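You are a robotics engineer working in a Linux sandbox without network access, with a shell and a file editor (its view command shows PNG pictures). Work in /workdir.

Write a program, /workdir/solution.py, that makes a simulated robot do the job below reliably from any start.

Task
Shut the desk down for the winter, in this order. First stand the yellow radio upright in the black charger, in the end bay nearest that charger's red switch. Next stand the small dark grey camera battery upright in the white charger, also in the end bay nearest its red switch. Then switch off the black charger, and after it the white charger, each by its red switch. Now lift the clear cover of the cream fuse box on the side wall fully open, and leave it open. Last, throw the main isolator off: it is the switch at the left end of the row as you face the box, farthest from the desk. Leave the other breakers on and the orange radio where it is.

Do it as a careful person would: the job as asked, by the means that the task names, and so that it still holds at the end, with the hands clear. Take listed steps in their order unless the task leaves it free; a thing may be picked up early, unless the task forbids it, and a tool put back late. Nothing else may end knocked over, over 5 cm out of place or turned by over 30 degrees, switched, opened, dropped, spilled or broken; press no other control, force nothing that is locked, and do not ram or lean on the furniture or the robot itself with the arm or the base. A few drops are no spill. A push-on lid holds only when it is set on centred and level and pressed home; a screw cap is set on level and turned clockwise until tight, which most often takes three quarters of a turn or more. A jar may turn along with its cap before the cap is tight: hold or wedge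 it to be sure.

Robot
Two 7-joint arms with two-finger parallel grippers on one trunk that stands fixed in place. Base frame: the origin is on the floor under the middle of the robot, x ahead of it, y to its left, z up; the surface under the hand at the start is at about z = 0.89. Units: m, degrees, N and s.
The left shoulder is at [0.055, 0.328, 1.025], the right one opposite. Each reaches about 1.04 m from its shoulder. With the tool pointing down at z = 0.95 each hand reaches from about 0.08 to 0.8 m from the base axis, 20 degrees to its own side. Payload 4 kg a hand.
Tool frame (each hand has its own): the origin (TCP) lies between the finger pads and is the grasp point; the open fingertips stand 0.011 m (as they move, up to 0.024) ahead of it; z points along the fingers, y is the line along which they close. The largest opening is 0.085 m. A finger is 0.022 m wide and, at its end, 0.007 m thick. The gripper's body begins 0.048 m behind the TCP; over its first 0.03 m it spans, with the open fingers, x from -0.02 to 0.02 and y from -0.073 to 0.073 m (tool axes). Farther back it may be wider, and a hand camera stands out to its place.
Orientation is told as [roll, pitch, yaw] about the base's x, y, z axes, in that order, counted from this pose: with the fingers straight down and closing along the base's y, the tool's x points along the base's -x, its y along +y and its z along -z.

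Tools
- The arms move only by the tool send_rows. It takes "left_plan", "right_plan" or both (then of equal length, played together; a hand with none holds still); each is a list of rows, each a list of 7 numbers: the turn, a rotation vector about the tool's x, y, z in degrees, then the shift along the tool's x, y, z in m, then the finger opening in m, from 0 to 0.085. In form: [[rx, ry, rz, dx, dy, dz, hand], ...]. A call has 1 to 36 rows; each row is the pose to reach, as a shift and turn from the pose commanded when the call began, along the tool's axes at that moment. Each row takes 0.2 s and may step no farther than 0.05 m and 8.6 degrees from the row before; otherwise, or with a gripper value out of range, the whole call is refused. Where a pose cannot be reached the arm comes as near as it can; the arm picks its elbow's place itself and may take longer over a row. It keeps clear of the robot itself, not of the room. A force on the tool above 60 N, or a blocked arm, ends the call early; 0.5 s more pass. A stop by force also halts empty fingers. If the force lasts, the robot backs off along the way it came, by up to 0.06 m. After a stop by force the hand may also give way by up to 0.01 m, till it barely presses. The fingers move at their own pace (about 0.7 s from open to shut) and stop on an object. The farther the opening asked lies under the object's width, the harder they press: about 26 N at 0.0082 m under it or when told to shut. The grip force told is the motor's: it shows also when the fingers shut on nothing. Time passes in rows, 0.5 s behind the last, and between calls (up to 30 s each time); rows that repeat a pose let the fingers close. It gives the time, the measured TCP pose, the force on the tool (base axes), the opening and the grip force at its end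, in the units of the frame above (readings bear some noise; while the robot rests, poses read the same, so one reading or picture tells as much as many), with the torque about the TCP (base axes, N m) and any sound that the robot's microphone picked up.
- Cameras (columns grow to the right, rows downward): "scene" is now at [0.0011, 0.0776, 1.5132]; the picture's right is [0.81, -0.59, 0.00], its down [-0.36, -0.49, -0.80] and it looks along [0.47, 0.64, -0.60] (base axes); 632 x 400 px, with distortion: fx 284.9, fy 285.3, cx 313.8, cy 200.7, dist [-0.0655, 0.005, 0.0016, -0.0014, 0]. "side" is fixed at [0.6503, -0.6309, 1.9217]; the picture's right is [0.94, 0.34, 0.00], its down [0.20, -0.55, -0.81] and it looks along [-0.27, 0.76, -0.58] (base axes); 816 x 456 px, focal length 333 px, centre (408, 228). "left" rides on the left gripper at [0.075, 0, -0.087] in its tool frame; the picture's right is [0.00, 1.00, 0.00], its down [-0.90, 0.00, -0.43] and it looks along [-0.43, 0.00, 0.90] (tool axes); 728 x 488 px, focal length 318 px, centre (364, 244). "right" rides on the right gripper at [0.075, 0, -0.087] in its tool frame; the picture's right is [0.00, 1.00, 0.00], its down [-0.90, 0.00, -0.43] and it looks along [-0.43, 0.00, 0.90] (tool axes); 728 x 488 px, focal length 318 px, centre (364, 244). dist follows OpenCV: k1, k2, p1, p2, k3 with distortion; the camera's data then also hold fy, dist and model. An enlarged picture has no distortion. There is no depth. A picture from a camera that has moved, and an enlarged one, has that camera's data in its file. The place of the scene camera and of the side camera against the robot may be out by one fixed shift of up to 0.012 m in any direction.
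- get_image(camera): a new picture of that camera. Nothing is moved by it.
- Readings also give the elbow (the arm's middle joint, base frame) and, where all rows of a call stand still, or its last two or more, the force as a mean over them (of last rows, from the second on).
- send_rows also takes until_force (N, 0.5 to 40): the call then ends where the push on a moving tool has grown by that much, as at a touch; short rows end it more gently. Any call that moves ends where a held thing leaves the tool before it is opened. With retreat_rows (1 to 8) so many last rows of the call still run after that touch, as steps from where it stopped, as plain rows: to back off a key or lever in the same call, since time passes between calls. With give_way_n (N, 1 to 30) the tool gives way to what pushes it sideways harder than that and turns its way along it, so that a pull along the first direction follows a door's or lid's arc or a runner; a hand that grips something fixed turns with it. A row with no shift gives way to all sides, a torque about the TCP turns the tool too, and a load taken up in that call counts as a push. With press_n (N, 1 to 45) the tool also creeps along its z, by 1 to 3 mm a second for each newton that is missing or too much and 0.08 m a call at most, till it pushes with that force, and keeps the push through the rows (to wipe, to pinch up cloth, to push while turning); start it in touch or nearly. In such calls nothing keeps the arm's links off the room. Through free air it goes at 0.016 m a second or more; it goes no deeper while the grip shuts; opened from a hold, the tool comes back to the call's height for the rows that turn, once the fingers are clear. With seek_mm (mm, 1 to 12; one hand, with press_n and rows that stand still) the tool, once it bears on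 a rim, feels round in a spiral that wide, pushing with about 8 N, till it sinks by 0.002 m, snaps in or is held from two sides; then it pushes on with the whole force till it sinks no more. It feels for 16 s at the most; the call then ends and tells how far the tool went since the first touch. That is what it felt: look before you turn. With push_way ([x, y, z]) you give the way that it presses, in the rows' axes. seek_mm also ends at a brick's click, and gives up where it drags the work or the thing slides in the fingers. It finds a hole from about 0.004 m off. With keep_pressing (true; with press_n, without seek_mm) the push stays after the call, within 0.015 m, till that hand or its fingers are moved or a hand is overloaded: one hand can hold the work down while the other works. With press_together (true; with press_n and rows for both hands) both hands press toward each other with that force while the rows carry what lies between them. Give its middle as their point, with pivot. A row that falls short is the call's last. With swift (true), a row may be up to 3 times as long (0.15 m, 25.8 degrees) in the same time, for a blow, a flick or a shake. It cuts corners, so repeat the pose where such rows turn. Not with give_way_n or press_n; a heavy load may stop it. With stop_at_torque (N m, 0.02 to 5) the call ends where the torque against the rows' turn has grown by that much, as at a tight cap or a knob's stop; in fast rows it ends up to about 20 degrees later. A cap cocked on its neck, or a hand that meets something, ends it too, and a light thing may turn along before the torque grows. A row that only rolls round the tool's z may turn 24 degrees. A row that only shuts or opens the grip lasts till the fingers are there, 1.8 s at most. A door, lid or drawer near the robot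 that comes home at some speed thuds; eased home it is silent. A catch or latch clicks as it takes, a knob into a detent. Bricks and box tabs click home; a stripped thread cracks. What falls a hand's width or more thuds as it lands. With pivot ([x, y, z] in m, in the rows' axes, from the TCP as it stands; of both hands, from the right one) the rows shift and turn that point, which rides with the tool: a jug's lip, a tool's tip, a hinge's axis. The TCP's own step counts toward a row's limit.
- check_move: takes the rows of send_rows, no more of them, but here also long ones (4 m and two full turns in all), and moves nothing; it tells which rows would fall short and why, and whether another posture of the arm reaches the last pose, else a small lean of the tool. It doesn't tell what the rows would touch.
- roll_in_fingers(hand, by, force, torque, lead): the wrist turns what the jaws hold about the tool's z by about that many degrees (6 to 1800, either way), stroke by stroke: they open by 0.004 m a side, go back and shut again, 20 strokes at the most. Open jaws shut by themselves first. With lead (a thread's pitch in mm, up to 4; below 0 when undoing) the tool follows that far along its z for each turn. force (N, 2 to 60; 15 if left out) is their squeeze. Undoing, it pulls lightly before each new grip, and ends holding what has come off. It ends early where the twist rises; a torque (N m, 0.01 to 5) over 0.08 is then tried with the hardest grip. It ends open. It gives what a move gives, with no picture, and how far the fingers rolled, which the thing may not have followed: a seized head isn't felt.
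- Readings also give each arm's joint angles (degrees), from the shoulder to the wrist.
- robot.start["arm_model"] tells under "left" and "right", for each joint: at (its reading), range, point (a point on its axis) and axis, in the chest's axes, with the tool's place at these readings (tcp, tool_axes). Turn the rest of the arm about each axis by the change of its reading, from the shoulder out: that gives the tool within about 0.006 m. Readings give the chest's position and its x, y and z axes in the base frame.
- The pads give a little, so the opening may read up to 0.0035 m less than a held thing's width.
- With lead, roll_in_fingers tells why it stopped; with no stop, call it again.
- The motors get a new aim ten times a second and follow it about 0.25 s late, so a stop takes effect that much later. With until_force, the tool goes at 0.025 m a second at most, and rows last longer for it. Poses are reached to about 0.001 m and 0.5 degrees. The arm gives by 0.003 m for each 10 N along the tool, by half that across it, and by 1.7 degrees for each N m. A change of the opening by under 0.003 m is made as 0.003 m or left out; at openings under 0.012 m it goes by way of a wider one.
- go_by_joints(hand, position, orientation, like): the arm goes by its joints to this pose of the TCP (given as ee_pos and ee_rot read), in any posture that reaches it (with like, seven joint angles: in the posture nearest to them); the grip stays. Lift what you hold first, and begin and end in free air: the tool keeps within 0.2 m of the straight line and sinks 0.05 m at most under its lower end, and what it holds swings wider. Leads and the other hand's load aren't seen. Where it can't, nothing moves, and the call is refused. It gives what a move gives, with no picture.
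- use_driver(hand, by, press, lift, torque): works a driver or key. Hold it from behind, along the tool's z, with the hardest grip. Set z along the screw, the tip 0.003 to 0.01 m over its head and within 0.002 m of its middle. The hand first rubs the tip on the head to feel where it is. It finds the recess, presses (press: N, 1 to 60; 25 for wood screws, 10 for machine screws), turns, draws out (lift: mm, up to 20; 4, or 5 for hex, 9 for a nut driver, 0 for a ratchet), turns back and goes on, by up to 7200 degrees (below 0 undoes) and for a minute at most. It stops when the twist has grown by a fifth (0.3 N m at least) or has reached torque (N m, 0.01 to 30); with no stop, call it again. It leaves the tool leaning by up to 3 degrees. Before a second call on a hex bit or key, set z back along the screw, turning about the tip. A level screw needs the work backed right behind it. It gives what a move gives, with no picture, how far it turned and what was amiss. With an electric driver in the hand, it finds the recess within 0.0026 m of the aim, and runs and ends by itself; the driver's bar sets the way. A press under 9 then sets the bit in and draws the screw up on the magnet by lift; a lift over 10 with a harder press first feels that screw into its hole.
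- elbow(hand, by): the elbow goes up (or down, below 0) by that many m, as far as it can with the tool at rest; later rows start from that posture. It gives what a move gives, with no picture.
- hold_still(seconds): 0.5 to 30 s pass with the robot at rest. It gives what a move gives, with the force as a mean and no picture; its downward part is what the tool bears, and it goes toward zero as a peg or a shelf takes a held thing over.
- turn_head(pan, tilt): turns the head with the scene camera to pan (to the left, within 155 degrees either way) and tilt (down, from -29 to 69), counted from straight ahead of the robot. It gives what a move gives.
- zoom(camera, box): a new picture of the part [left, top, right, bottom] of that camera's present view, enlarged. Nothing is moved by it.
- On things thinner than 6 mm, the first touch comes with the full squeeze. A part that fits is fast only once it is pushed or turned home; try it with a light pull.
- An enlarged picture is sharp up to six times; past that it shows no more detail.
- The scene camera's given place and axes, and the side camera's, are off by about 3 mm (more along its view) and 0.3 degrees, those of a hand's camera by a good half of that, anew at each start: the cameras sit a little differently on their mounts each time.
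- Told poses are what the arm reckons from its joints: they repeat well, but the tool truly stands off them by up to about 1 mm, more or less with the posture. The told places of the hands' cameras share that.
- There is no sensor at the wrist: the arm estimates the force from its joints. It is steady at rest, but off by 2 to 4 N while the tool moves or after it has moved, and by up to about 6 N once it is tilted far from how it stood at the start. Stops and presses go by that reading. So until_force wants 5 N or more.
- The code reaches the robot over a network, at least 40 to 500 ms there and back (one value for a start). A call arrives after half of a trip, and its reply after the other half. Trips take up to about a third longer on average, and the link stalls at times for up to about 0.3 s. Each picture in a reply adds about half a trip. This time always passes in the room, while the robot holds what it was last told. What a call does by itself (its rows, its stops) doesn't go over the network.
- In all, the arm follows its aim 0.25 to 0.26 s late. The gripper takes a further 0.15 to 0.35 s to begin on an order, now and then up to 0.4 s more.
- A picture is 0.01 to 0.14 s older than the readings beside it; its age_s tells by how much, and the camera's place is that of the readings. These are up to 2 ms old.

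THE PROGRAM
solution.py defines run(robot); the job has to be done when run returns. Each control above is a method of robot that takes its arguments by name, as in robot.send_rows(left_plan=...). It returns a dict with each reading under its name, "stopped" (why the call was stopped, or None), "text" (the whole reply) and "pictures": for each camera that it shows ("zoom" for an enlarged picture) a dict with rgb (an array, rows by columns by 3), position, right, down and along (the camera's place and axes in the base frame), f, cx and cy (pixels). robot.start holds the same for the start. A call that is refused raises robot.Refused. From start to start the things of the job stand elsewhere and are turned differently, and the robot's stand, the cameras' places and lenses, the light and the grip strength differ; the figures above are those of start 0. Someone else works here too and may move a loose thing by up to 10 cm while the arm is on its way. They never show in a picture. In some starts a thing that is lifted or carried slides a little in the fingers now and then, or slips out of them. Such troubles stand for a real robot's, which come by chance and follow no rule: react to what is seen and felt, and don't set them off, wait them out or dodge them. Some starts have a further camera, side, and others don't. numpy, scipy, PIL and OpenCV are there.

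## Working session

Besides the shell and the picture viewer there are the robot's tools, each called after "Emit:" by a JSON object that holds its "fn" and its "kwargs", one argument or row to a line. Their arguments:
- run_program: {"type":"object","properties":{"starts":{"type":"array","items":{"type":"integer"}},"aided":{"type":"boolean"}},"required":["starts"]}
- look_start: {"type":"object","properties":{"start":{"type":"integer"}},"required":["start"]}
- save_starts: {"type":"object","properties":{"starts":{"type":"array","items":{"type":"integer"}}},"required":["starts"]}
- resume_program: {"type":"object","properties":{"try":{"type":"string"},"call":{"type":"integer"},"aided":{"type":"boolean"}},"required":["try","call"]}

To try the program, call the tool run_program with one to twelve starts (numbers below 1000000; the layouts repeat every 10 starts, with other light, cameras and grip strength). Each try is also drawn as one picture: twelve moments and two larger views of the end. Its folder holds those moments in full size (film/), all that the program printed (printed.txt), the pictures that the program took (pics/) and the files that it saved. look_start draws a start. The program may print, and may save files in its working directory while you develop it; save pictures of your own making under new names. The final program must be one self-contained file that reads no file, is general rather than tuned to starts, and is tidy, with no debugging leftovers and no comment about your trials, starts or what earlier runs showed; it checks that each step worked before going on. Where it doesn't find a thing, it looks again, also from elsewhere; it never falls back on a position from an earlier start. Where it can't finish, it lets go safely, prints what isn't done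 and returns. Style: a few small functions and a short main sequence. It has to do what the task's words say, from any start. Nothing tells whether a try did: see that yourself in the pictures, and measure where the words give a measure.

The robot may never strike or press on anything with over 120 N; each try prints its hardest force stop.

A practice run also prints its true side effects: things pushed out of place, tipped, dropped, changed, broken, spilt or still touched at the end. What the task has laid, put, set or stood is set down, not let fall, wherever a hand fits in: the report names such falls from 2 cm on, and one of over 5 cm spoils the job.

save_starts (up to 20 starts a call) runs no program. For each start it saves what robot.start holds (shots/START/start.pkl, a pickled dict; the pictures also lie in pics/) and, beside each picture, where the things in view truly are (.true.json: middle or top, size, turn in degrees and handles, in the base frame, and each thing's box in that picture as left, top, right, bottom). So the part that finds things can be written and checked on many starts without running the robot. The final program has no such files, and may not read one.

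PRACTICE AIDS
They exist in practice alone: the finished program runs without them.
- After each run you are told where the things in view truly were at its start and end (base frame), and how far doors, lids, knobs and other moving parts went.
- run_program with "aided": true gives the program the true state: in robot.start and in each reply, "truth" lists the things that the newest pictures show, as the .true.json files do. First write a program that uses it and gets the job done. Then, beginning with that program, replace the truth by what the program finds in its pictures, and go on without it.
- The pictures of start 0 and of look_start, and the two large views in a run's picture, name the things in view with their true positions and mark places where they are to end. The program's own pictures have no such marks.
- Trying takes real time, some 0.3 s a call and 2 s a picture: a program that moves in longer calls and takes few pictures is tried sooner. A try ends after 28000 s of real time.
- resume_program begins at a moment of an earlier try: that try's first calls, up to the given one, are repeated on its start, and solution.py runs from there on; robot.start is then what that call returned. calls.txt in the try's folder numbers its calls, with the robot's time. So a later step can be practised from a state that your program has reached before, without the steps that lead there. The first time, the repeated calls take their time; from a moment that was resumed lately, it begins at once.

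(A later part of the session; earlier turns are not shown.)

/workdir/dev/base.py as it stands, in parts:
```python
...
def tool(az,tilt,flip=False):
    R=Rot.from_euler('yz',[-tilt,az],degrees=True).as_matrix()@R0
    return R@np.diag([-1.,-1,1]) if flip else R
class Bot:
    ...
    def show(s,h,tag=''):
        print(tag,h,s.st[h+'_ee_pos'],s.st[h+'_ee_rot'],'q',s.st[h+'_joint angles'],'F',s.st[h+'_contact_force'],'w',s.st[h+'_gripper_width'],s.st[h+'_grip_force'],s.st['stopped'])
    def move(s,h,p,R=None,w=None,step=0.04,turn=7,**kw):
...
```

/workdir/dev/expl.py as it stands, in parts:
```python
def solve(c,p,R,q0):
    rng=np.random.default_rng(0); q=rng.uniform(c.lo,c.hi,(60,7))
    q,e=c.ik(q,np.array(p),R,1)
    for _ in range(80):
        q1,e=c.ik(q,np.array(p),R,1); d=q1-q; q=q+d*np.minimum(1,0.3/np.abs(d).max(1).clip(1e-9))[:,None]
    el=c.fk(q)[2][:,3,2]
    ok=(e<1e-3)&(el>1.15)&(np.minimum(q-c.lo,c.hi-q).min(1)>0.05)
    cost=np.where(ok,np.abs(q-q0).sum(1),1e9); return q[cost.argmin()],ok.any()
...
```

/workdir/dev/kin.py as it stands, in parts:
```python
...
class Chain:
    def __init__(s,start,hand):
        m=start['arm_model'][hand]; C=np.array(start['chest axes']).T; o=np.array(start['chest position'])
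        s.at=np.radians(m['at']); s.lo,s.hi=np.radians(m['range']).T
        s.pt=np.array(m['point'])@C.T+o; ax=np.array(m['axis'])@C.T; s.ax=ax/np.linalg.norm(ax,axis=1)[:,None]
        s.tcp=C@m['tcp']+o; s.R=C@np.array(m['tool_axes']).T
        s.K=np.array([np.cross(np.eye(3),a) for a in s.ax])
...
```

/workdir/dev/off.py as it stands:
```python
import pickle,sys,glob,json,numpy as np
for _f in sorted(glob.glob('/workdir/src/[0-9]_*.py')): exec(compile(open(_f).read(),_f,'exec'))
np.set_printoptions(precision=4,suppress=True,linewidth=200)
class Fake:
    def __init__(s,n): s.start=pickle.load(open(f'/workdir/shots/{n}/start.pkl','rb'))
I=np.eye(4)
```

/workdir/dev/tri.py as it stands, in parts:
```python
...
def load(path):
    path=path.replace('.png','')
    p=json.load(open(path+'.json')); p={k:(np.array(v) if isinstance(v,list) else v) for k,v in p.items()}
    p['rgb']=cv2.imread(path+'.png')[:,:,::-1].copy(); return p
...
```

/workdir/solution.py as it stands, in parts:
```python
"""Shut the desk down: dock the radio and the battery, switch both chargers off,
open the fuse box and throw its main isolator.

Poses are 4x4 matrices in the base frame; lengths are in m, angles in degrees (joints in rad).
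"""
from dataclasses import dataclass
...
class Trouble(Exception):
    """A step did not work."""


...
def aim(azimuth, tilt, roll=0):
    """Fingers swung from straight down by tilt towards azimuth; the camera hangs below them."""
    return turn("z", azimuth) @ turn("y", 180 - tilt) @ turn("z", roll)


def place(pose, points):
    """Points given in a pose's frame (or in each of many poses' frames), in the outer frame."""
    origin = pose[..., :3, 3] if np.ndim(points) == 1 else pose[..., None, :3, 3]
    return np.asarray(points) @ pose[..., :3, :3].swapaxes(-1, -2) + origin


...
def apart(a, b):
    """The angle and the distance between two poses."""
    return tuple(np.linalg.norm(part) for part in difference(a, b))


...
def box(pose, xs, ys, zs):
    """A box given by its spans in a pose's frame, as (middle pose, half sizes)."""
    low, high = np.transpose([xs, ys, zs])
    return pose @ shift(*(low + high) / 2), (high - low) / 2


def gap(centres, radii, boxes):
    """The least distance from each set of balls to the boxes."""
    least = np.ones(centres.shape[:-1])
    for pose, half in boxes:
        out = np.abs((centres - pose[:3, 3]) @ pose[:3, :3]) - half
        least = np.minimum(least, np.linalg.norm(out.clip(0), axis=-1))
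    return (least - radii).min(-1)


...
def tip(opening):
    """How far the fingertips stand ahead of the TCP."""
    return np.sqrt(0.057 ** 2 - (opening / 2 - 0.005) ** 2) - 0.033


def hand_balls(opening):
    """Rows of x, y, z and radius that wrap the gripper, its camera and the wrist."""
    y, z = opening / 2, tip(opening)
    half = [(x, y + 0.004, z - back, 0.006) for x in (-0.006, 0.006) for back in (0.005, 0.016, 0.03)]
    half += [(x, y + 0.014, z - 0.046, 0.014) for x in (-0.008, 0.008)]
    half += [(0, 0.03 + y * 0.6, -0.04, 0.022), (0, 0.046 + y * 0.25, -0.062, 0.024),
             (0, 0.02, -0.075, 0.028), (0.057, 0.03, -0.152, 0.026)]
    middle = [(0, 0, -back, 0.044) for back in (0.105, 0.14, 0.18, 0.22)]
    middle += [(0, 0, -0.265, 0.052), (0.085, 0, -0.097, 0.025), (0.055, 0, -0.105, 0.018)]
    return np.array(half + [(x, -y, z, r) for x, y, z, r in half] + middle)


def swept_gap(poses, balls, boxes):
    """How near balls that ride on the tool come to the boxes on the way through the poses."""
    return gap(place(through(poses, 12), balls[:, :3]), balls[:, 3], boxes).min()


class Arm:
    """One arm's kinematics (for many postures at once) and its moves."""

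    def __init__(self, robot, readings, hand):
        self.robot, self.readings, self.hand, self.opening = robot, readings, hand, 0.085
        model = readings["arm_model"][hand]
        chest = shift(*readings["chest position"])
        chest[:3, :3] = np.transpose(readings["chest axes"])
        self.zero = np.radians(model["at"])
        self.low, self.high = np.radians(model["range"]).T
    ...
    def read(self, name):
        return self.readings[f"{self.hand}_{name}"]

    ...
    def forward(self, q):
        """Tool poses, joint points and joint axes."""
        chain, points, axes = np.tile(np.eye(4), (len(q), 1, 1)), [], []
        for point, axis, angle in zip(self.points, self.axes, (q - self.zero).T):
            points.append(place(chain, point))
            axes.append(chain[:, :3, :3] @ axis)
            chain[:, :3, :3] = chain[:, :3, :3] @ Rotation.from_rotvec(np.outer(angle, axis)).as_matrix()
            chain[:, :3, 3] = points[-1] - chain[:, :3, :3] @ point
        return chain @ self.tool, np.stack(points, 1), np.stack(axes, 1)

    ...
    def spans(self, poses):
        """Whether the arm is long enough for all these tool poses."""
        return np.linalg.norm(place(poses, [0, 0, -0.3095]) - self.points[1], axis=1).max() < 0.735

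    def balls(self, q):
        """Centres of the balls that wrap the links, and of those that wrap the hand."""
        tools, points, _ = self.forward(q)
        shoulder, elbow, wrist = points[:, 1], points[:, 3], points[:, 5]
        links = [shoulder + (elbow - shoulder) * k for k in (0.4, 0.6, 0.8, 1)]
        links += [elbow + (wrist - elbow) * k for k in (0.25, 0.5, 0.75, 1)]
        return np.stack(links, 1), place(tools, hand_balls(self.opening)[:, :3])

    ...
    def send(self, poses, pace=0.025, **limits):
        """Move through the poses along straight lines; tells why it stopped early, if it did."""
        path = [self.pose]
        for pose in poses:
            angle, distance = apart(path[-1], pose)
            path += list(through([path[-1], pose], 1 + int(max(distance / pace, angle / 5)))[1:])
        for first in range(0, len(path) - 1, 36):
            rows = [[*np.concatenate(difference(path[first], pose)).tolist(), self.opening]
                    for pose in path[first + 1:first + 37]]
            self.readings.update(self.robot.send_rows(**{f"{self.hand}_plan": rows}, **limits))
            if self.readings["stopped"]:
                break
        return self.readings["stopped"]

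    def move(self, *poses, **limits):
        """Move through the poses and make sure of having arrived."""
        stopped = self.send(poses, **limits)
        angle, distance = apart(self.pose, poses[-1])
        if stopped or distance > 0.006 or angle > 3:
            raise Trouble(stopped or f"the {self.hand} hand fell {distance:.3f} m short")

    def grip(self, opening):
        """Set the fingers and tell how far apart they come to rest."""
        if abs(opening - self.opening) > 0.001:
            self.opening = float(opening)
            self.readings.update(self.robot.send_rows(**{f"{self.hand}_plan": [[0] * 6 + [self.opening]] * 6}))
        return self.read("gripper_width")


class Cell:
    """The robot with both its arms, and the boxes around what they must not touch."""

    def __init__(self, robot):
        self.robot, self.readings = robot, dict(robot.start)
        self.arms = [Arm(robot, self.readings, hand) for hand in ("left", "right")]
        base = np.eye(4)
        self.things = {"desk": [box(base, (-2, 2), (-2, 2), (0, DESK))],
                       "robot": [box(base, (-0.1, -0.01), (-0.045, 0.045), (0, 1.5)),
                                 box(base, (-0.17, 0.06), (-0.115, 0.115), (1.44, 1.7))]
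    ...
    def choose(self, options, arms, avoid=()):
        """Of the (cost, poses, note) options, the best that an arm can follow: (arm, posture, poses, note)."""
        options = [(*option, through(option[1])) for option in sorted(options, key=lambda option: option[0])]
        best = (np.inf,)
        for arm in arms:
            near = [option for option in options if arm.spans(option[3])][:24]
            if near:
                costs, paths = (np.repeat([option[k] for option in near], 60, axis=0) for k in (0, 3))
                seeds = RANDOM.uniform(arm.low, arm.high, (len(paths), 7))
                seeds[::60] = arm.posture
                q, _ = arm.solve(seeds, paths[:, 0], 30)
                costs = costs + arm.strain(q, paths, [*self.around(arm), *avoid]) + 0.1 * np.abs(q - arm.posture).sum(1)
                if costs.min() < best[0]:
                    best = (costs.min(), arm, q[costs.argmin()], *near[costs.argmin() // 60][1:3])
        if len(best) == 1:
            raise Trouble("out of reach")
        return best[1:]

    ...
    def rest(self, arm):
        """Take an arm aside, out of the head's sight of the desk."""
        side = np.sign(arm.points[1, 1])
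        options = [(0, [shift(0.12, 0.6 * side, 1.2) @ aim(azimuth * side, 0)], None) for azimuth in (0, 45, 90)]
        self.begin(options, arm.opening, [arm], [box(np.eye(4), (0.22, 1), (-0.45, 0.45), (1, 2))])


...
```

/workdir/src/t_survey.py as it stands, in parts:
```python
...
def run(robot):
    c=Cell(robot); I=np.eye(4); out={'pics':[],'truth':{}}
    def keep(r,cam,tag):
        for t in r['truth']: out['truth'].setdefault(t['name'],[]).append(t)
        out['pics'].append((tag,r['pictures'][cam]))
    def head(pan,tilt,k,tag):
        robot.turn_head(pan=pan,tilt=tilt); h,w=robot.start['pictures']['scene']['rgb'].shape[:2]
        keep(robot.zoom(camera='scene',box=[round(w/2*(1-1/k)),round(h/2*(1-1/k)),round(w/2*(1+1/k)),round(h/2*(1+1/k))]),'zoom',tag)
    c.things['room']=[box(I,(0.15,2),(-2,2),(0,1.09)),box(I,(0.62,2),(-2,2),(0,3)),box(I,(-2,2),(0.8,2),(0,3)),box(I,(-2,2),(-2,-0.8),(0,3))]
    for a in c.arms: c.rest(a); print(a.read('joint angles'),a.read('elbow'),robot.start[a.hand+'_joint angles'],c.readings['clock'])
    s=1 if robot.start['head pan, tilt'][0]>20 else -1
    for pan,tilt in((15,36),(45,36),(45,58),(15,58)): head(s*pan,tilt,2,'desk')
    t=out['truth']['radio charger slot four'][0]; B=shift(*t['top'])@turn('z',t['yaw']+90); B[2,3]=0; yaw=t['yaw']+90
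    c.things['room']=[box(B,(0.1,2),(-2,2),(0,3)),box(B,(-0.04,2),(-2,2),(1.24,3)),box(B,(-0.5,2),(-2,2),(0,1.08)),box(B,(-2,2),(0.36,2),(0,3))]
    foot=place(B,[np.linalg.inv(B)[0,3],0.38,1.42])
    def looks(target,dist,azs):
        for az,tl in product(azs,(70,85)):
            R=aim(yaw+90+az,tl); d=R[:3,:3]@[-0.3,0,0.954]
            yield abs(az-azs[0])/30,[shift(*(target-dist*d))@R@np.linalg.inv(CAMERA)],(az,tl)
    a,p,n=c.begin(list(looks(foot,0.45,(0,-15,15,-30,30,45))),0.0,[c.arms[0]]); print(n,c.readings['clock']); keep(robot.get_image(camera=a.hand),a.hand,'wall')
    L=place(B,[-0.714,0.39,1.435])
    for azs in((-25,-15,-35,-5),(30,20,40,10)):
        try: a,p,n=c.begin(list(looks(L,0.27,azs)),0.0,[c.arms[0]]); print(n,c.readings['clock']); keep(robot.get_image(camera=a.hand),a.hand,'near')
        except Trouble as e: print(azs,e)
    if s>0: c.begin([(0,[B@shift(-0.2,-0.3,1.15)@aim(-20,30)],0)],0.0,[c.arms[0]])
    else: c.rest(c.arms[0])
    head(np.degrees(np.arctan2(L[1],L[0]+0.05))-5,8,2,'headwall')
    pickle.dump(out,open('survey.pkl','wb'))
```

View /workdir/v/a.png

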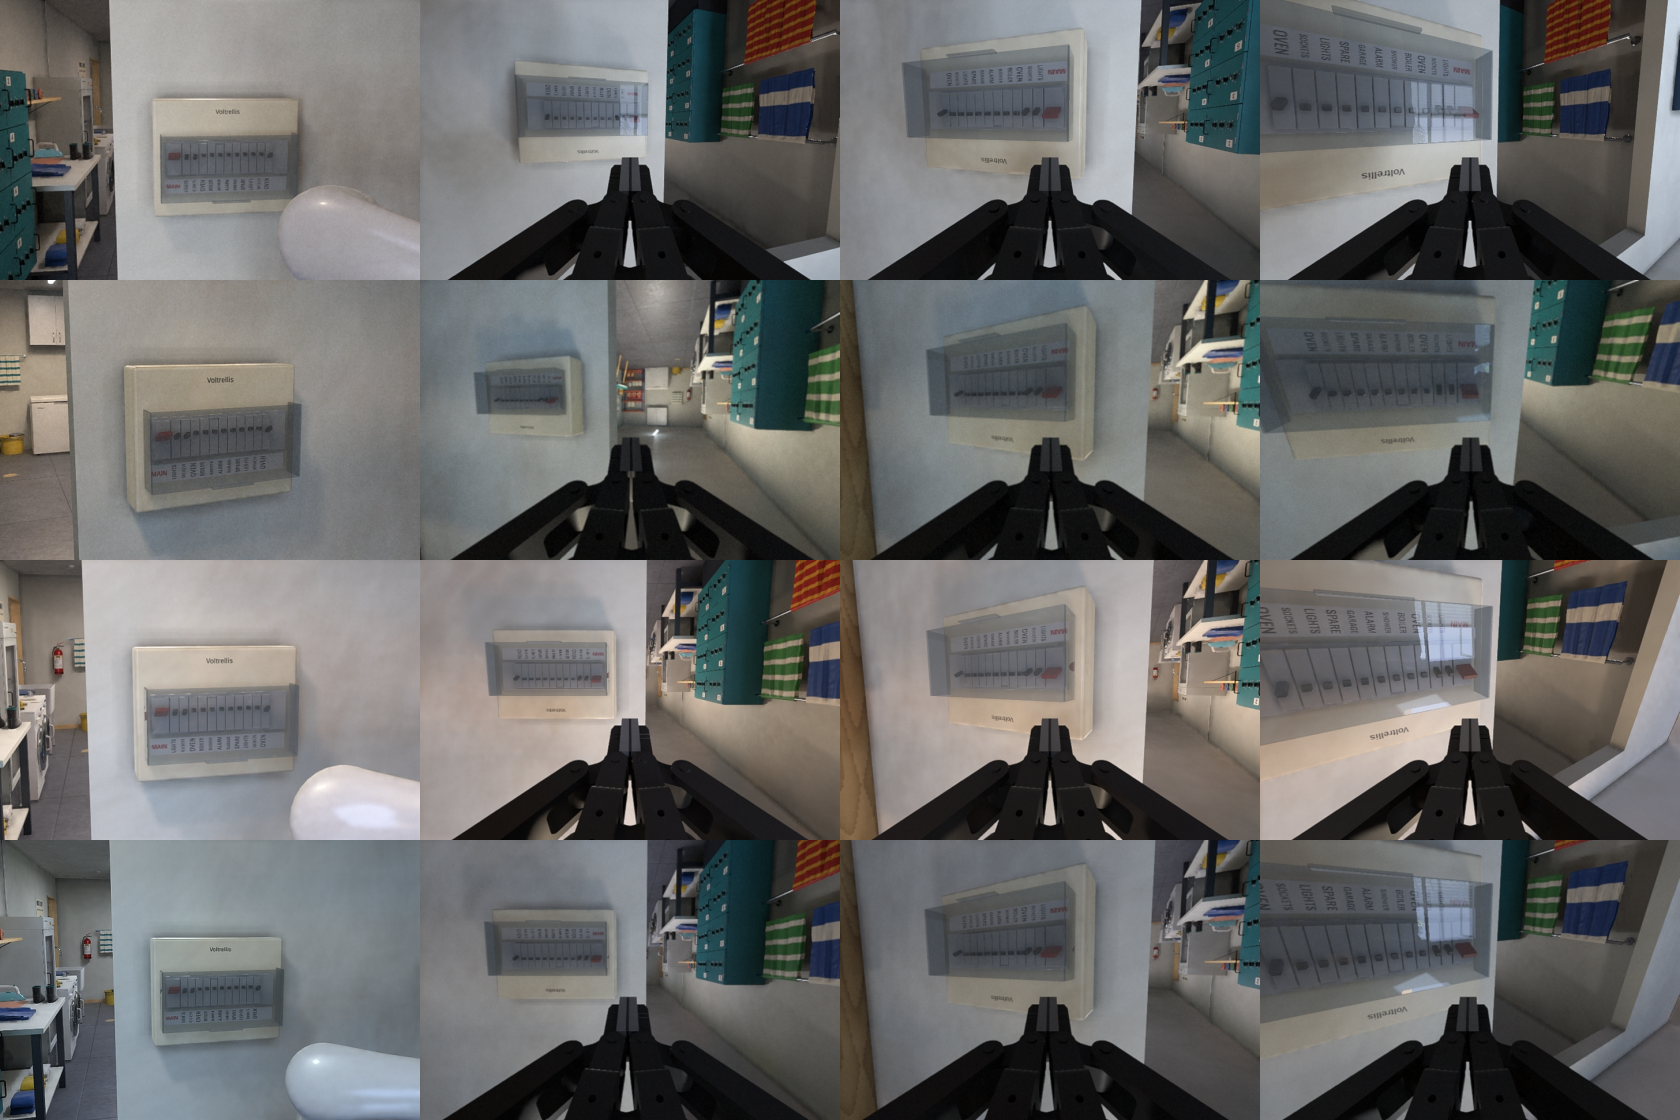

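```bash
cd /workdir; cat > dev/col.py <<'E'
import pickle,json,glob,cv2,numpy as np
np.set_printoptions(precision=2,suppress=True,linewidth=200)
for n in range(20):
    s=pickle.load(open(f'shots/{n}/start.pkl','rb')); line=f'{n:2d}'
    for cam in('scene','left','right'):
        T=json.load(open(f'shots/{n}/pics/000_{cam}.true.json'))['things']; im=s['pictures'][cam]['rgb']
        hsv=cv2.cvtColor(cv2.GaussianBlur(im,(0,0),0.7).astype(np.float32)/255,cv2.COLOR_RGB2HSV); o=''
        for t in T:
            if 'box' not in t or t['name'] not in('beach radio','camera battery'): continue
            l,u,r,b=t['box']; P=hsv[max(u,0):b,max(l,0):r].reshape(-1,3)
            if len(P)<150: continue
            if t['name']=='beach radio':
                k=P[(P[:,1]>0.62)&(P[:,2]>0.15)]
                if len(k)<40: continue
                k=k[k[:,1]>=np.median(k[:,1])-0.08]; h=np.percentile(k[:,0],[10,90]); o+=' %s h%2.0f-%2.0f s%.2f'%('Y' if h[1]>36 else 'O',*h,np.median(k[:,1]))
            else:
                k=P[P[:,2]<np.percentile(P[:,2],30)]; W=hsv[max(u-12,0):b+12,max(l-12,0):r+12].reshape(-1,3); w=np.median(W,0)
                o+=' B s%.2f v%.2f W h%2.0f s%.2f v%.2f'%(np.median(k[:,1]),np.median(k[:,2]),*w)
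        if o: line+=' |'+cam[0]+o
    print(line)
E
python dev/col.py
```

```text
 0 |s Y h45-49 s0.86 B s0.11 v0.11 W h29 s0.44 v0.36 O h22-25 s0.84 |l Y h42-48 s0.83 B s0.26 v0.13 W h31 s0.34 v0.45 O h22-25 s0.86
 1 |s Y h40-44 s0.85 B s0.12 v0.16 W h28 s0.52 v0.46 |l Y h41-45 s0.83 |r Y h41-44 s0.81 B s0.11 v0.11 W h29 s0.49 v0.42
 2 |s Y h45-47 s0.90 B s0.12 v0.13 W h27 s0.47 v0.38 |l Y h37-41 s0.89
 3 |s Y h39-44 s0.89 B s0.25 v0.12 W h28 s0.49 v0.42 O h21-23 s0.86 |l O h21-22 s0.87 |r Y h40-44 s0.85 B s0.15 v0.13 W h27 s0.48 v0.40 O h21-23 s0.89
 4 |s Y h37-43 s0.89 O h20-22 s0.89 |l Y h37-42 s0.89 B s0.13 v0.08 W h27 s0.50 v0.33 O h19-22 s0.89
 5 |s Y h42-46 s0.89 B s0.32 v0.11 W h28 s0.48 v0.32 |l Y h40-45 s0.88 B s0.22 v0.11 W h27 s0.49 v0.37
 6 |s Y h38-44 s0.89 B s0.31 v0.13 W h27 s0.56 v0.49 O h21-23 s0.88 |r Y h40-46 s0.89 B s0.09 v0.09 W h26 s0.53 v0.46 O h20-22 s0.90
 7 |s Y h44-47 s0.86 B s0.16 v0.13 W h27 s0.42 v0.43 O h21-23 s0.84 |r Y h22-46 s0.87 B s0.16 v0.16 W h25 s0.43 v0.46 O h20-23 s0.85
 8 |s Y h39-43 s0.91 B s0.39 v0.15 W h29 s0.54 v0.44 |l Y h38-43 s0.86 B s0.34 v0.10 W h28 s0.47 v0.26
 9 |s Y h21-42 s0.90 B s0.27 v0.14 W h24 s0.48 v0.44 O h20-22 s0.87 |r Y h41-45 s0.87 B s0.15 v0.13 W h26 s0.44 v0.41 O h20-23 s0.89
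10 |s Y h41-48 s0.84 B s0.17 v0.15 W h26 s0.44 v0.43 O h20-24 s0.83 |l Y h36-43 s0.84 B s0.39 v0.14 W h25 s0.45 v0.46 O h19-23 s0.88
11 |s Y h44-47 s0.86 B s0.11 v0.16 W h28 s0.43 v0.44 |l Y h43-47 s0.83 |r B s0.18 v0.12 W h29 s0.40 v0.40
12 |s Y h41-43 s0.93 B s0.22 v0.13 W h27 s0.53 v0.38 |l Y h34-38 s0.92
13 |s Y h39-44 s0.86 B s0.31 v0.14 W h27 s0.47 v0.51 O h20-22 s0.85 |r Y h39-45 s0.85 B s0.14 v0.13 W h27 s0.48 v0.44 O h19-23 s0.89
14 |s Y h43-48 s0.86 O h22-24 s0.86 |l Y h37-44 s0.88 B s0.07 v0.06 W h28 s0.47 v0.30 O h20-23 s0.87
15 |s Y h41-46 s0.86 B s0.22 v0.16 W h26 s0.46 v0.46 |l Y h43-49 s0.85 B s0.10 v0.12 W h28 s0.41 v0.38
16 |s Y h36-41 s0.89 B s0.39 v0.12 W h25 s0.57 v0.45 O h19-21 s0.90 |r Y h41-44 s0.89 B s0.14 v0.07 W h26 s0.53 v0.44 O h19-22 s0.90
17 |s Y h40-43 s0.90 B s0.36 v0.12 W h25 s0.49 v0.44 O h20-22 s0.86 |r Y h22-44 s0.91 B s0.24 v0.14 W h25 s0.50 v0.43 O h20-22 s0.90
18 |s Y h40-44 s0.89 B s0.35 v0.13 W h29 s0.52 v0.38 |l Y h39-43 s0.86 B s0.29 v0.11 W h28 s0.46 v0.27
19 |s Y h22-45 s0.90 B s0.15 v0.11 W h27 s0.44 v0.38 O h21-23 s0.85 |r Y h43-47 s0.86 B s0.09 v0.15 W h28 s0.40 v0.44 O h20-24 s0.86
```

```bash
cd /workdir; cp -r src src_old; cat > src/1_geometry.py <<'E'
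"""Shut the desk down: dock the radio and the battery, switch both chargers off,
open the fuse box and throw its main isolator.

Poses are 4x4 matrices in the base frame; lengths are in m, angles in degrees (joints in rad).
"""
from collections import namedtuple
from dataclasses import dataclass
from itertools import product

import cv2
import numpy as np
from scipy.optimize import least_squares
from scipy.spatial.transform import Rotation

DESK = 0.89


class Trouble(Exception):
    """A step did not work."""


# ---------------------------------------------------------------- geometry

def shift(x=0.0, y=0.0, z=0.0):
    pose = np.eye(4)
    pose[:3, 3] = x, y, z
    return pose


def turn(axes, *angles):
    pose = np.eye(4)
    pose[:3, :3] = Rotation.from_euler(axes, [angles], degrees=True).as_matrix()[0]
    return pose


def aim(azimuth, tilt):
    """Fingers swung from straight down by tilt towards azimuth; the camera hangs below them."""
    return turn("yz", 180 - tilt, azimuth)


def bearing(way):
    return np.degrees(np.arctan2(way[1], way[0]))


def place(pose, points):
    """Points given in a pose's frame (or in each of many poses' frames), in the outer frame."""
    origin = pose[..., :3, 3] if np.ndim(points) == 1 else pose[..., None, :3, 3]
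    return np.asarray(points) @ pose[..., :3, :3].swapaxes(-1, -2) + origin


def difference(a, b):
    """The turn (rotation vector) and the shift from pose a to pose b along a's axes, as a row of six."""
    step = np.linalg.inv(a) @ b
    spin = Rotation.from_matrix(step[..., :3, :3].reshape(-1, 3, 3)).as_rotvec(degrees=True)
    return np.concatenate([spin.reshape(*step.shape[:-2], 3), step[..., :3, 3]], -1)


def moved(pose, rows):
    """The pose after such a row (or after each of many)."""
    step = np.zeros((*rows.shape[:-1], 4, 4)) + np.eye(4)
    spin = Rotation.from_rotvec(rows[..., :3].reshape(-1, 3), degrees=True)
    step[..., :3, :3], step[..., :3, 3] = spin.as_matrix().reshape(*rows.shape[:-1], 3, 3), rows[..., 3:]
    return pose @ step


def apart(a, b):
    """The angle and the distance between two poses."""
    return np.linalg.norm(difference(a, b).reshape(2, 3), axis=1)


def through(poses, steps):
    """Poses at even steps along the straight lines that join the given ones, the first left out."""
    poses = np.asarray(poses)
    starts, ends = poses[..., :-1, None, :, :], poses[..., 1:, None, :, :]
    path = moved(starts, difference(starts, ends) * np.linspace(0, 1, steps + 1)[1:, None])
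    return path.reshape(*poses.shape[:-3], -1, 4, 4)


def box(pose, xs, ys, zs):
    """A box given by its spans in a pose's frame, as (middle pose, half sizes)."""
    low, high = np.transpose([xs, ys, zs])
    return pose @ shift(*(low + high) / 2), (high - low) / 2


def gap(centres, radii, boxes):
    """The least distance from each set of balls to the boxes."""
    points = centres.reshape(-1, 3).T
    least = np.ones(points.shape[1])
    for pose, half in boxes:
        out = (np.abs(pose[:3, :3].T @ (points - pose[:3, 3:])) - half[:, None]).clip(0)
        least = np.minimum(least, np.einsum("ij,ij->j", out, out))
    return (np.sqrt(least).reshape(centres.shape[:-1]) - radii).min(-1)


E
cat > src/2_arm.py <<'E'
# ---------------------------------------------------------------- the arms

RANDOM = np.random.default_rng(0)
CAMERA = shift(0.075, 0, -0.087)
LINK_RADII = np.array([0.055, 0.055, 0.055, 0.078, 0.055, 0.055, 0.055, 0.068])
Option = namedtuple("Option", "cost poses note")


def tip(opening):
    """How far the fingertips stand ahead of the TCP."""
    return np.sqrt(0.057 ** 2 - (opening / 2 - 0.005) ** 2) - 0.033


def hand_balls(opening):
    """Rows of x, y, z and radius that wrap the gripper, its camera and the wrist."""
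    y, z = opening / 2, tip(opening)
    half = [(x, y + 0.004, z - back, 0.005) for x in (-0.0075, 0.0075) for back in (0.0035, 0.016, 0.03)]
    half += [(x, y + 0.014, z - 0.046, 0.014) for x in (-0.008, 0.008)]
    half += [(0, 0.03 + y * 0.6, -0.04, 0.022), (0, 0.046 + y * 0.25, -0.062, 0.024),
             (0, 0.02, -0.075, 0.028), (0.057, 0.03, -0.152, 0.026)]
    middle = [(0, 0, -back, 0.044) for back in (0.105, 0.14, 0.18, 0.22)]
    middle += [(0, 0, -0.265, 0.052), (0.085, 0, -0.097, 0.025), (0.055, 0, -0.105, 0.018)]
    return np.array(half + [(x, -y, z, r) for x, y, z, r in half] + middle)


def swept_gap(poses, balls, boxes):
    """How near balls that ride on the tool come to the boxes on the way through the poses."""
    return gap(place(through([poses[0], *poses], 12), balls[:, :3]), balls[:, 3], boxes).min()


def detours(start, goals, spread):
    """For each goal, a way to it by two random poses; some ways turn the long way round."""
    ways = through(np.stack([np.broadcast_to(start, goals.shape), goals], 1), 3)
    vias = (len(goals), 2)
    scatter = RANDOM.normal(size=(len(goals), 1, 6)) + 0.5 * RANDOM.normal(size=(*vias, 6))
    scatter *= spread * RANDOM.random((len(goals), 1, 1)) * [30, 30, 50, 0.12, 0.12, 0.12]
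    scatter[..., 2] += np.outer(RANDOM.choice([0, 0, 0, 0, -1, 1], len(goals)), [120, 240])
    ways[:, :2, :3, :3] = (moved(np.eye(4), scatter) @ ways[:, :2])[..., :3, :3]
    ways[:, :2, :3, 3] += scatter[..., 3:]
    return ways


class Arm:
    """One arm's kinematics (for many postures at once) and its moves."""

    def __init__(self, robot, readings, hand):
        self.robot, self.readings, self.hand, self.opening = robot, readings, hand, 0.085
        model = readings["arm_model"][hand]
        chest = shift(*readings["chest position"])
        chest[:3, :3] = np.transpose(readings["chest axes"])
        self.zero = np.radians(model["at"])
        self.low, self.high = np.radians(model["range"]).T
        self.points = place(chest, model["point"])
        self.axes = np.array([chest[:3, :3] @ axis / np.linalg.norm(axis) for axis in model["axis"]])
        self.tool = chest @ shift(*model["tcp"])
        self.tool[:3, :3] = chest[:3, :3] @ np.transpose(model["tool_axes"])

    def read(self, name):
        return self.readings[f"{self.hand}_{name}"]

    @property
    def posture(self):
        return np.radians(self.read("joint angles"))

    @property
    def pose(self):
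        return shift(*self.read("ee_pos")) @ turn("xyz", *self.read("ee_rot")) @ aim(0, 0)

    def forward(self, q):
        """Tool poses, joint points and joint axes."""
        chain, points, axes = np.tile(np.eye(4), (len(q), 1, 1)), [], []
        for point, axis, angle in zip(self.points, self.axes, (q - self.zero).T):
            points.append(place(chain, point))
            axes.append(chain[:, :3, :3] @ axis)
            chain[:, :3, :3] = chain[:, :3, :3] @ Rotation.from_rotvec(np.outer(angle, axis)).as_matrix()
            chain[:, :3, 3] = points[-1] - chain[:, :3, :3] @ point
        return chain @ self.tool, np.stack(points, 1), np.stack(axes, 1)

    def track(self, q, goals):
        """The least joint moves from q to near goals, as the arm makes them, and by how much they miss."""
        for _ in range(3):
            tools, points, axes = self.forward(q)
            spin = Rotation.from_matrix(goals[:, :3, :3] @ tools[:, :3, :3].swapaxes(1, 2)).as_rotvec()
            miss = np.c_[goals[:, :3, 3] - tools[:, :3, 3], 0.3 * spin]
            rates = np.concatenate([np.cross(axes, tools[:, None, :3, 3] - points), 0.3 * axes], 2)
            step = rates @ np.linalg.solve(rates.swapaxes(1, 2) @ rates + 1e-4 * np.eye(6), miss[..., None])
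            q = q + step[..., 0]
        return q, np.linalg.norm(miss, axis=1)

    def spans(self, poses):
        """Whether the arm is long enough for all these tool poses."""
        return np.linalg.norm(place(np.array(poses), [0, 0, -0.3095]) - self.points[1], axis=1).max() < 0.73

    def balls(self, q):
        """Centres of the balls that wrap the links, and of those that wrap the hand."""
        tools, points, _ = self.forward(q)
        shoulder, elbow, wrist = points[:, 1], points[:, 3], points[:, 5]
        links = [shoulder + (elbow - shoulder) * k for k in (0.4, 0.6, 0.8, 1)]
        links += [elbow + (wrist - elbow) * k for k in (0.25, 0.5, 0.75, 1)]
        return np.stack(links, 1), place(tools, hand_balls(self.opening)[:, :3])

    def margins(self, q, boxes, hand_boxes):
        """How far the joints are from their stops, and the arm from the boxes and from itself."""
        links, hand = self.balls(q)
        radii = hand_balls(self.opening)[:, 3]
        own = (np.linalg.norm(hand[:, :, None] - links[:, None, :3], axis=-1) - radii[:, None] - 0.06).min((1, 2))
        room = np.min([own, gap(links, LINK_RADII, boxes), gap(hand, radii, hand_boxes)], 0)
        return np.minimum(q - self.low, self.high - q).min(1), room

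    def follow(self, q, cost, paths, boxes, hand_boxes):
        """The postures at the paths' ends, and the cost of getting there: infinite where it cannot be done."""
        q, cost, worst = q.copy(), cost.copy(), np.zeros(len(q))
        alive = np.flatnonzero(cost < np.inf)
        slack_now, room_now = self.margins(self.posture[None], boxes, hand_boxes)
        for count, goals in enumerate(paths.swapaxes(0, 1)):
            if not len(alive):
                break
            after, miss = self.track(q[alive], goals[alive])
            slack, room = self.margins(after, boxes, hand_boxes)
            swing = np.abs(after - q[alive])
            good = (miss < 0.002) & (swing.max(1) < 0.5) & (slack > min(0.09, slack_now[0] + 0.01 * (count - 1)))
            good &= room > min(0.012, room_now[0] + 0.002 * (count - 1))
            strain = 2 * np.exp(-slack.clip(0) / 0.12) + 2 * np.exp(-room.clip(0) / 0.02) + swing.max(1)
            worst[alive] = np.maximum(worst[alive], strain)
            cost[alive] += np.where(good, 0.06 * swing.sum(1) + 0.02 * strain, np.inf)
            q[alive] = after
            alive = alive[good]
        return q, cost + worst

    def send(self, poses, pace=0.025, **limits):
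        """Move through the poses along straight lines; tells why it stopped early, if it did."""
        path = [self.pose]
        for pose in poses:
            angle, distance = apart(path[-1], pose)
            path += list(through([path[-1], pose], 1 + int(max(distance / pace, angle / 5))))
        for first in range(0, len(path) - 1, 36):
            rows = difference(path[first], np.array(path[first + 1:first + 37])).tolist()
            plan = {f"{self.hand}_plan": [row + [self.opening] for row in rows]}
            self.readings.update(self.robot.send_rows(**plan, **limits))
            if self.readings["stopped"]:
                break
        return self.readings["stopped"]

    def move(self, *poses, **limits):
        """Move through the poses and make sure of having arrived."""
        stopped = self.send(poses, **limits)
        angle, distance = apart(self.pose, poses[-1])
        if stopped or distance > 0.008 or angle > 3:
            raise Trouble(stopped or f"the {self.hand} hand fell {distance:.3f} m short")

    def grip(self, opening):
        """Set the fingers and tell how far apart they come to rest."""
        if abs(opening - self.opening) > 0.001:
            self.opening = float(opening)
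            self.readings.update(self.robot.send_rows(**{f"{self.hand}_plan": [[0] * 6 + [self.opening]] * 6}))
        return self.read("gripper_width")


class Cell:
    """The robot with both its arms, and the boxes around what they must not touch."""

    def __init__(self, robot):
        self.robot, self.readings = robot, dict(robot.start)
        self.arms = [Arm(robot, self.readings, hand) for hand in ("left", "right")]
        base = np.eye(4)
        self.body = [box(base, (-0.1, -0.01), (-0.045, 0.045), (0, 1.5)),
                     box(base, (-0.17, 0.06), (-0.115, 0.115), (1.44, 1.7))]
        self.body += [box(shift(*arm.points[0]), (-0.05, 0.05), (-0.05, 0.05), (-0.5, 0.18)) for arm in self.arms]
        self.solids = {"desk": [box(base, (-2, 2), (-2, 2), (0, DESK))],
                       "room": [box(base, (0.15, 2), (-2, 2), (0, DESK + 0.2)), box(base, (0.62, 2), (-2, 2), (0, 3)),
                                box(base, (-2, 2), (0.8, 2), (0, 3)), box(base, (-2, 2), (-2, -0.8), (0, 3))]}

    def boxes(self, *left_out):
        return [one for name, some in self.solids.items() if name not in left_out for one in some]

    def rest_of_robot(self, arm):
        other = self.arms[arm is self.arms[0]]
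        links, hand = other.balls(other.posture[None])
        return self.body + [(shift(*centre), np.full(3, 0.07)) for centre in (*links[0], *hand[0, [0, 12, -3, -5, -7]])]

    def choose(self, options, arms, avoid=()):
        """The best option that an arm can get to and go through: (arm, way there, posture there, option)."""
        options, best = sorted(options, key=lambda option: option.cost), (np.inf,)
        for effort, spread in enumerate((0.5, 1, 1.5, 2, 2, 2.5, 2, 2.5)):
            for arm in arms:
                near = [option for option in options if arm.spans(option.poses)][:12 + 6 * effort]
                if not near:
                    continue
                which = np.arange(600) % len(near)
                poses = np.array([option.poses for option in near])
                ways = detours(arm.pose, poses[which, 0], spread)
                robot = self.rest_of_robot(arm)
                boxes = robot + self.boxes()
                q, cost = np.tile(arm.posture, (600, 1)), np.array([option.cost for option in near], float)[which]
                q, cost = arm.follow(q, cost, through(np.insert(ways, 0, arm.pose, 1), 10), boxes, boxes)
                paths = through(np.insert(poses, 0, poses[:, 0], 1), 9)[which, 8:]
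                cost = arm.follow(q, cost, paths, boxes + list(avoid), robot)[1]
                k = cost.argmin()
                if cost[k] < best[0]:
                    best = (cost[k], arm, ways[k], q[k], near[which[k]])
            if best[0] < 3 + 1.5 * effort:
                break
        if len(best) == 1:
            raise Trouble("out of reach")
        print(f"   plan {best[1].hand} effort {effort} cost {best[0]:.1f} own {best[4].cost:.1f} of {len(options)}")  #D
        return best[1:]

    def begin(self, options, opening, arms=None, avoid=()):
        """Choose among the options and take that arm to the first pose: (arm, option)."""
        for _ in range(3):
            arm, way, posture, option = self.choose(options, arms or self.arms, avoid)
            arm.grip(opening)
            arm.move(*way)
            print("   off by", np.degrees(arm.posture - posture).round(), np.degrees(arm.posture).round())  #D
            if np.abs(arm.posture - posture).max() < 0.25:
                break
        return arm, option

    def rest(self, arm):
        """Take an arm aside, out of the head's sight of the desk."""
        side = np.sign(arm.points[1, 1])
        spot = shift(0.12, 0.6 * side, 1.2)
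        if apart(arm.pose, spot)[1] > 0.05:
            options = [Option(0, [spot @ aim(azimuth, 0)], None) for azimuth in range(0, 360, 45)]
            self.begin(options, arm.opening, [arm], [box(np.eye(4), (0.27, 1), (-0.45, 0.45), (1, 2))])


E
cat > dev/t4.py <<'E'
exec(open('/workdir/dev/off.py').read())
import time
for n in (0,1,2):
    c=Cell(Fake(n))
    for a in c.arms:
        t=time.time(); side=np.sign(a.points[1,1]); spot=shift(0.12,0.6*side,1.2)
        arm,way,q,o=c.choose([Option(0,[spot@aim(az,0)],az) for az in range(0,360,45)],[a],[box(np.eye(4), (0.27, 1), (-0.45, 0.45), (1, 2))])
        print(n,a.hand,o.note,np.degrees(q).round(),a.forward(q[None])[1][0,3],way[:,:3,3].ravel().round(2),round(time.time()-t,1))
E
python dev/t4.py
```

```text
   plan left effort 0 cost 1.3 own 0.0 of 8
0 left 0 [-112.   -4.  -30.   81.   -2.  102.  -99.] [0.066  0.2972 1.4443] [0.32 0.44 1.16 0.24 0.54 1.18 0.12 0.6  1.2 ] 0.3
   plan right effort 0 cost 2.4 own 0.0 of 8
0 right 90 [-117.   -4.  -35.   81.   -2.  102.   -8.] [ 0.0699 -0.2965  1.4442] [ 0.26 -0.5   1.18  0.21 -0.6   1.21  0.12 -0.6   1.2 ] 0.3
   plan left effort 0 cost 1.7 own 0.0 of 8
1 left 270 [ -4. -13.  57.  84.  11. 103. -28.] [-0.0282  0.3326  1.4361] [0.3  0.37 1.19 0.26 0.51 1.18 0.12 0.6  1.2 ] 0.3
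   plan right effort 0 cost 2.2 own 0.0 of 8
1 right 0 [ -17.   -9.   49.   83.    7.  102. -112.] [-0.0024 -0.3187  1.4406] [ 0.28 -0.4   1.16  0.2  -0.51  1.17  0.12 -0.6   1.2 ] 0.2
   plan left effort 0 cost 1.0 own 0.0 of 8
2 left 0 [-102.   -4.  -22.   82.   -2.  102. -100.] [0.0611 0.298  1.4443] [0.14 0.64 1.15 0.13 0.62 1.18 0.12 0.6  1.2 ] 0.4
   plan right effort 0 cost 2.2 own 0.0 of 8
2 right 135 [-139.   -6.  -53.   81.   -5.  102.   41.] [ 0.0893 -0.2943  1.443 ] [ 0.32 -0.53  1.16  0.31 -0.53  1.24  0.12 -0.6   1.2 ] 0.3
```

```bash
cd /workdir; cat > dev/led.py <<'E'
import pickle,cv2,numpy as np,glob
np.set_printoptions(linewidth=220)
rows=[]
for n in (30,31,33,36,38):
    d=pickle.load(open(f'runs/011_start{n}/survey.pkl','rb')) if glob.glob(f'runs/011_start{n}/survey.pkl') else None
    f=sorted(glob.glob(f'runs/011_start{n}/pics/*_zoom.png'))[0]; im=cv2.imread(f)[:,:,::-1].astype(int)
    g=im[...,1]-(im[...,0]+im[...,2])//2; sc=np.where(g>10,im[...,1]+g,0); v,u=np.unravel_index(sc.argmax(),sc.shape)
    print(n,[tuple(int(x) for x in p) for p in im[v-3:v+4,u]])
im=cv2.imread('runs/010_start20/pics/033_left.png')[:,:,::-1].astype(int); print([tuple(int(x) for x in p) for p in im[238:254,478]])
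im=cv2.imread('runs/010_start20/pics/120_left.png')[:,:,::-1].astype(int); print([tuple(int(x) for x in p) for p in im[238:254,522]])
for n in (30,31,32,35):
    z=sorted(glob.glob(f'runs/011_start{n}/pics/*_left.png'))
    im=cv2.imread(z[2])[:,:,::-1].astype(int); r=cv2.GaussianBlur((im[...,0]-im[...,1]).astype(np.float32),(0,0),2)[150:240,330:400]; v,u=np.unravel_index(r.argmax(),r.shape); print(n,im[150+v,330+u],im[130+v,330+u],im[230+v,330+u])
E
python dev/led.py
```

```text
30 [(12, 29, 14), (27, 54, 31), (124, 161, 129), (212, 254, 221), (141, 180, 148), (39, 68, 42), (0, 15, 0)]
31 [(8, 15, 8), (3, 14, 1), (55, 81, 57), (217, 255, 224), (160, 205, 170), (18, 48, 24), (0, 2, 0)]
33 [(139, 130, 106), (93, 106, 72), (161, 203, 161), (206, 255, 218), (16, 48, 22), (0, 6, 0), (100, 94, 78)]
36 [(6, 22, 9), (0, 24, 3), (79, 118, 91), (211, 255, 225), (85, 123, 96), (0, 24, 5), (7, 21, 8)]
38 [(12, 21, 12), (0, 10, 0), (7, 32, 11), (216, 255, 225), (160, 204, 169), (0, 18, 0), (0, 14, 0)]
[(111, 112, 105), (114, 110, 96), (172, 165, 148), (172, 163, 146), (169, 160, 142), (170, 160, 143), (170, 158, 143), (168, 156, 141), (165, 153, 138), (164, 153, 137), (156, 145, 129), (152, 141, 125), (151, 140, 124), (148, 136, 121), (141, 129, 114), (137, 126, 110)]
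[(7, 35, 12), (19, 38, 19), (20, 34, 18), (19, 30, 18), (20, 30, 18), (18, 28, 17), (8, 20, 8), (7, 19, 7), (10, 20, 10), (10, 19, 10), (10, 18, 10), (10, 17, 10), (11, 16, 10), (12, 15, 10), (15, 18, 13), (16, 19, 14)]
30 [83 57 63] [ 84  91 102] [57 60 65]
31 [69 49 51] [55 63 70] [22 24 24]
32 [108  72  75] [82 85 90] [72 67 68]
35 [71 49 49] [51 54 58] [47 45 48]
```

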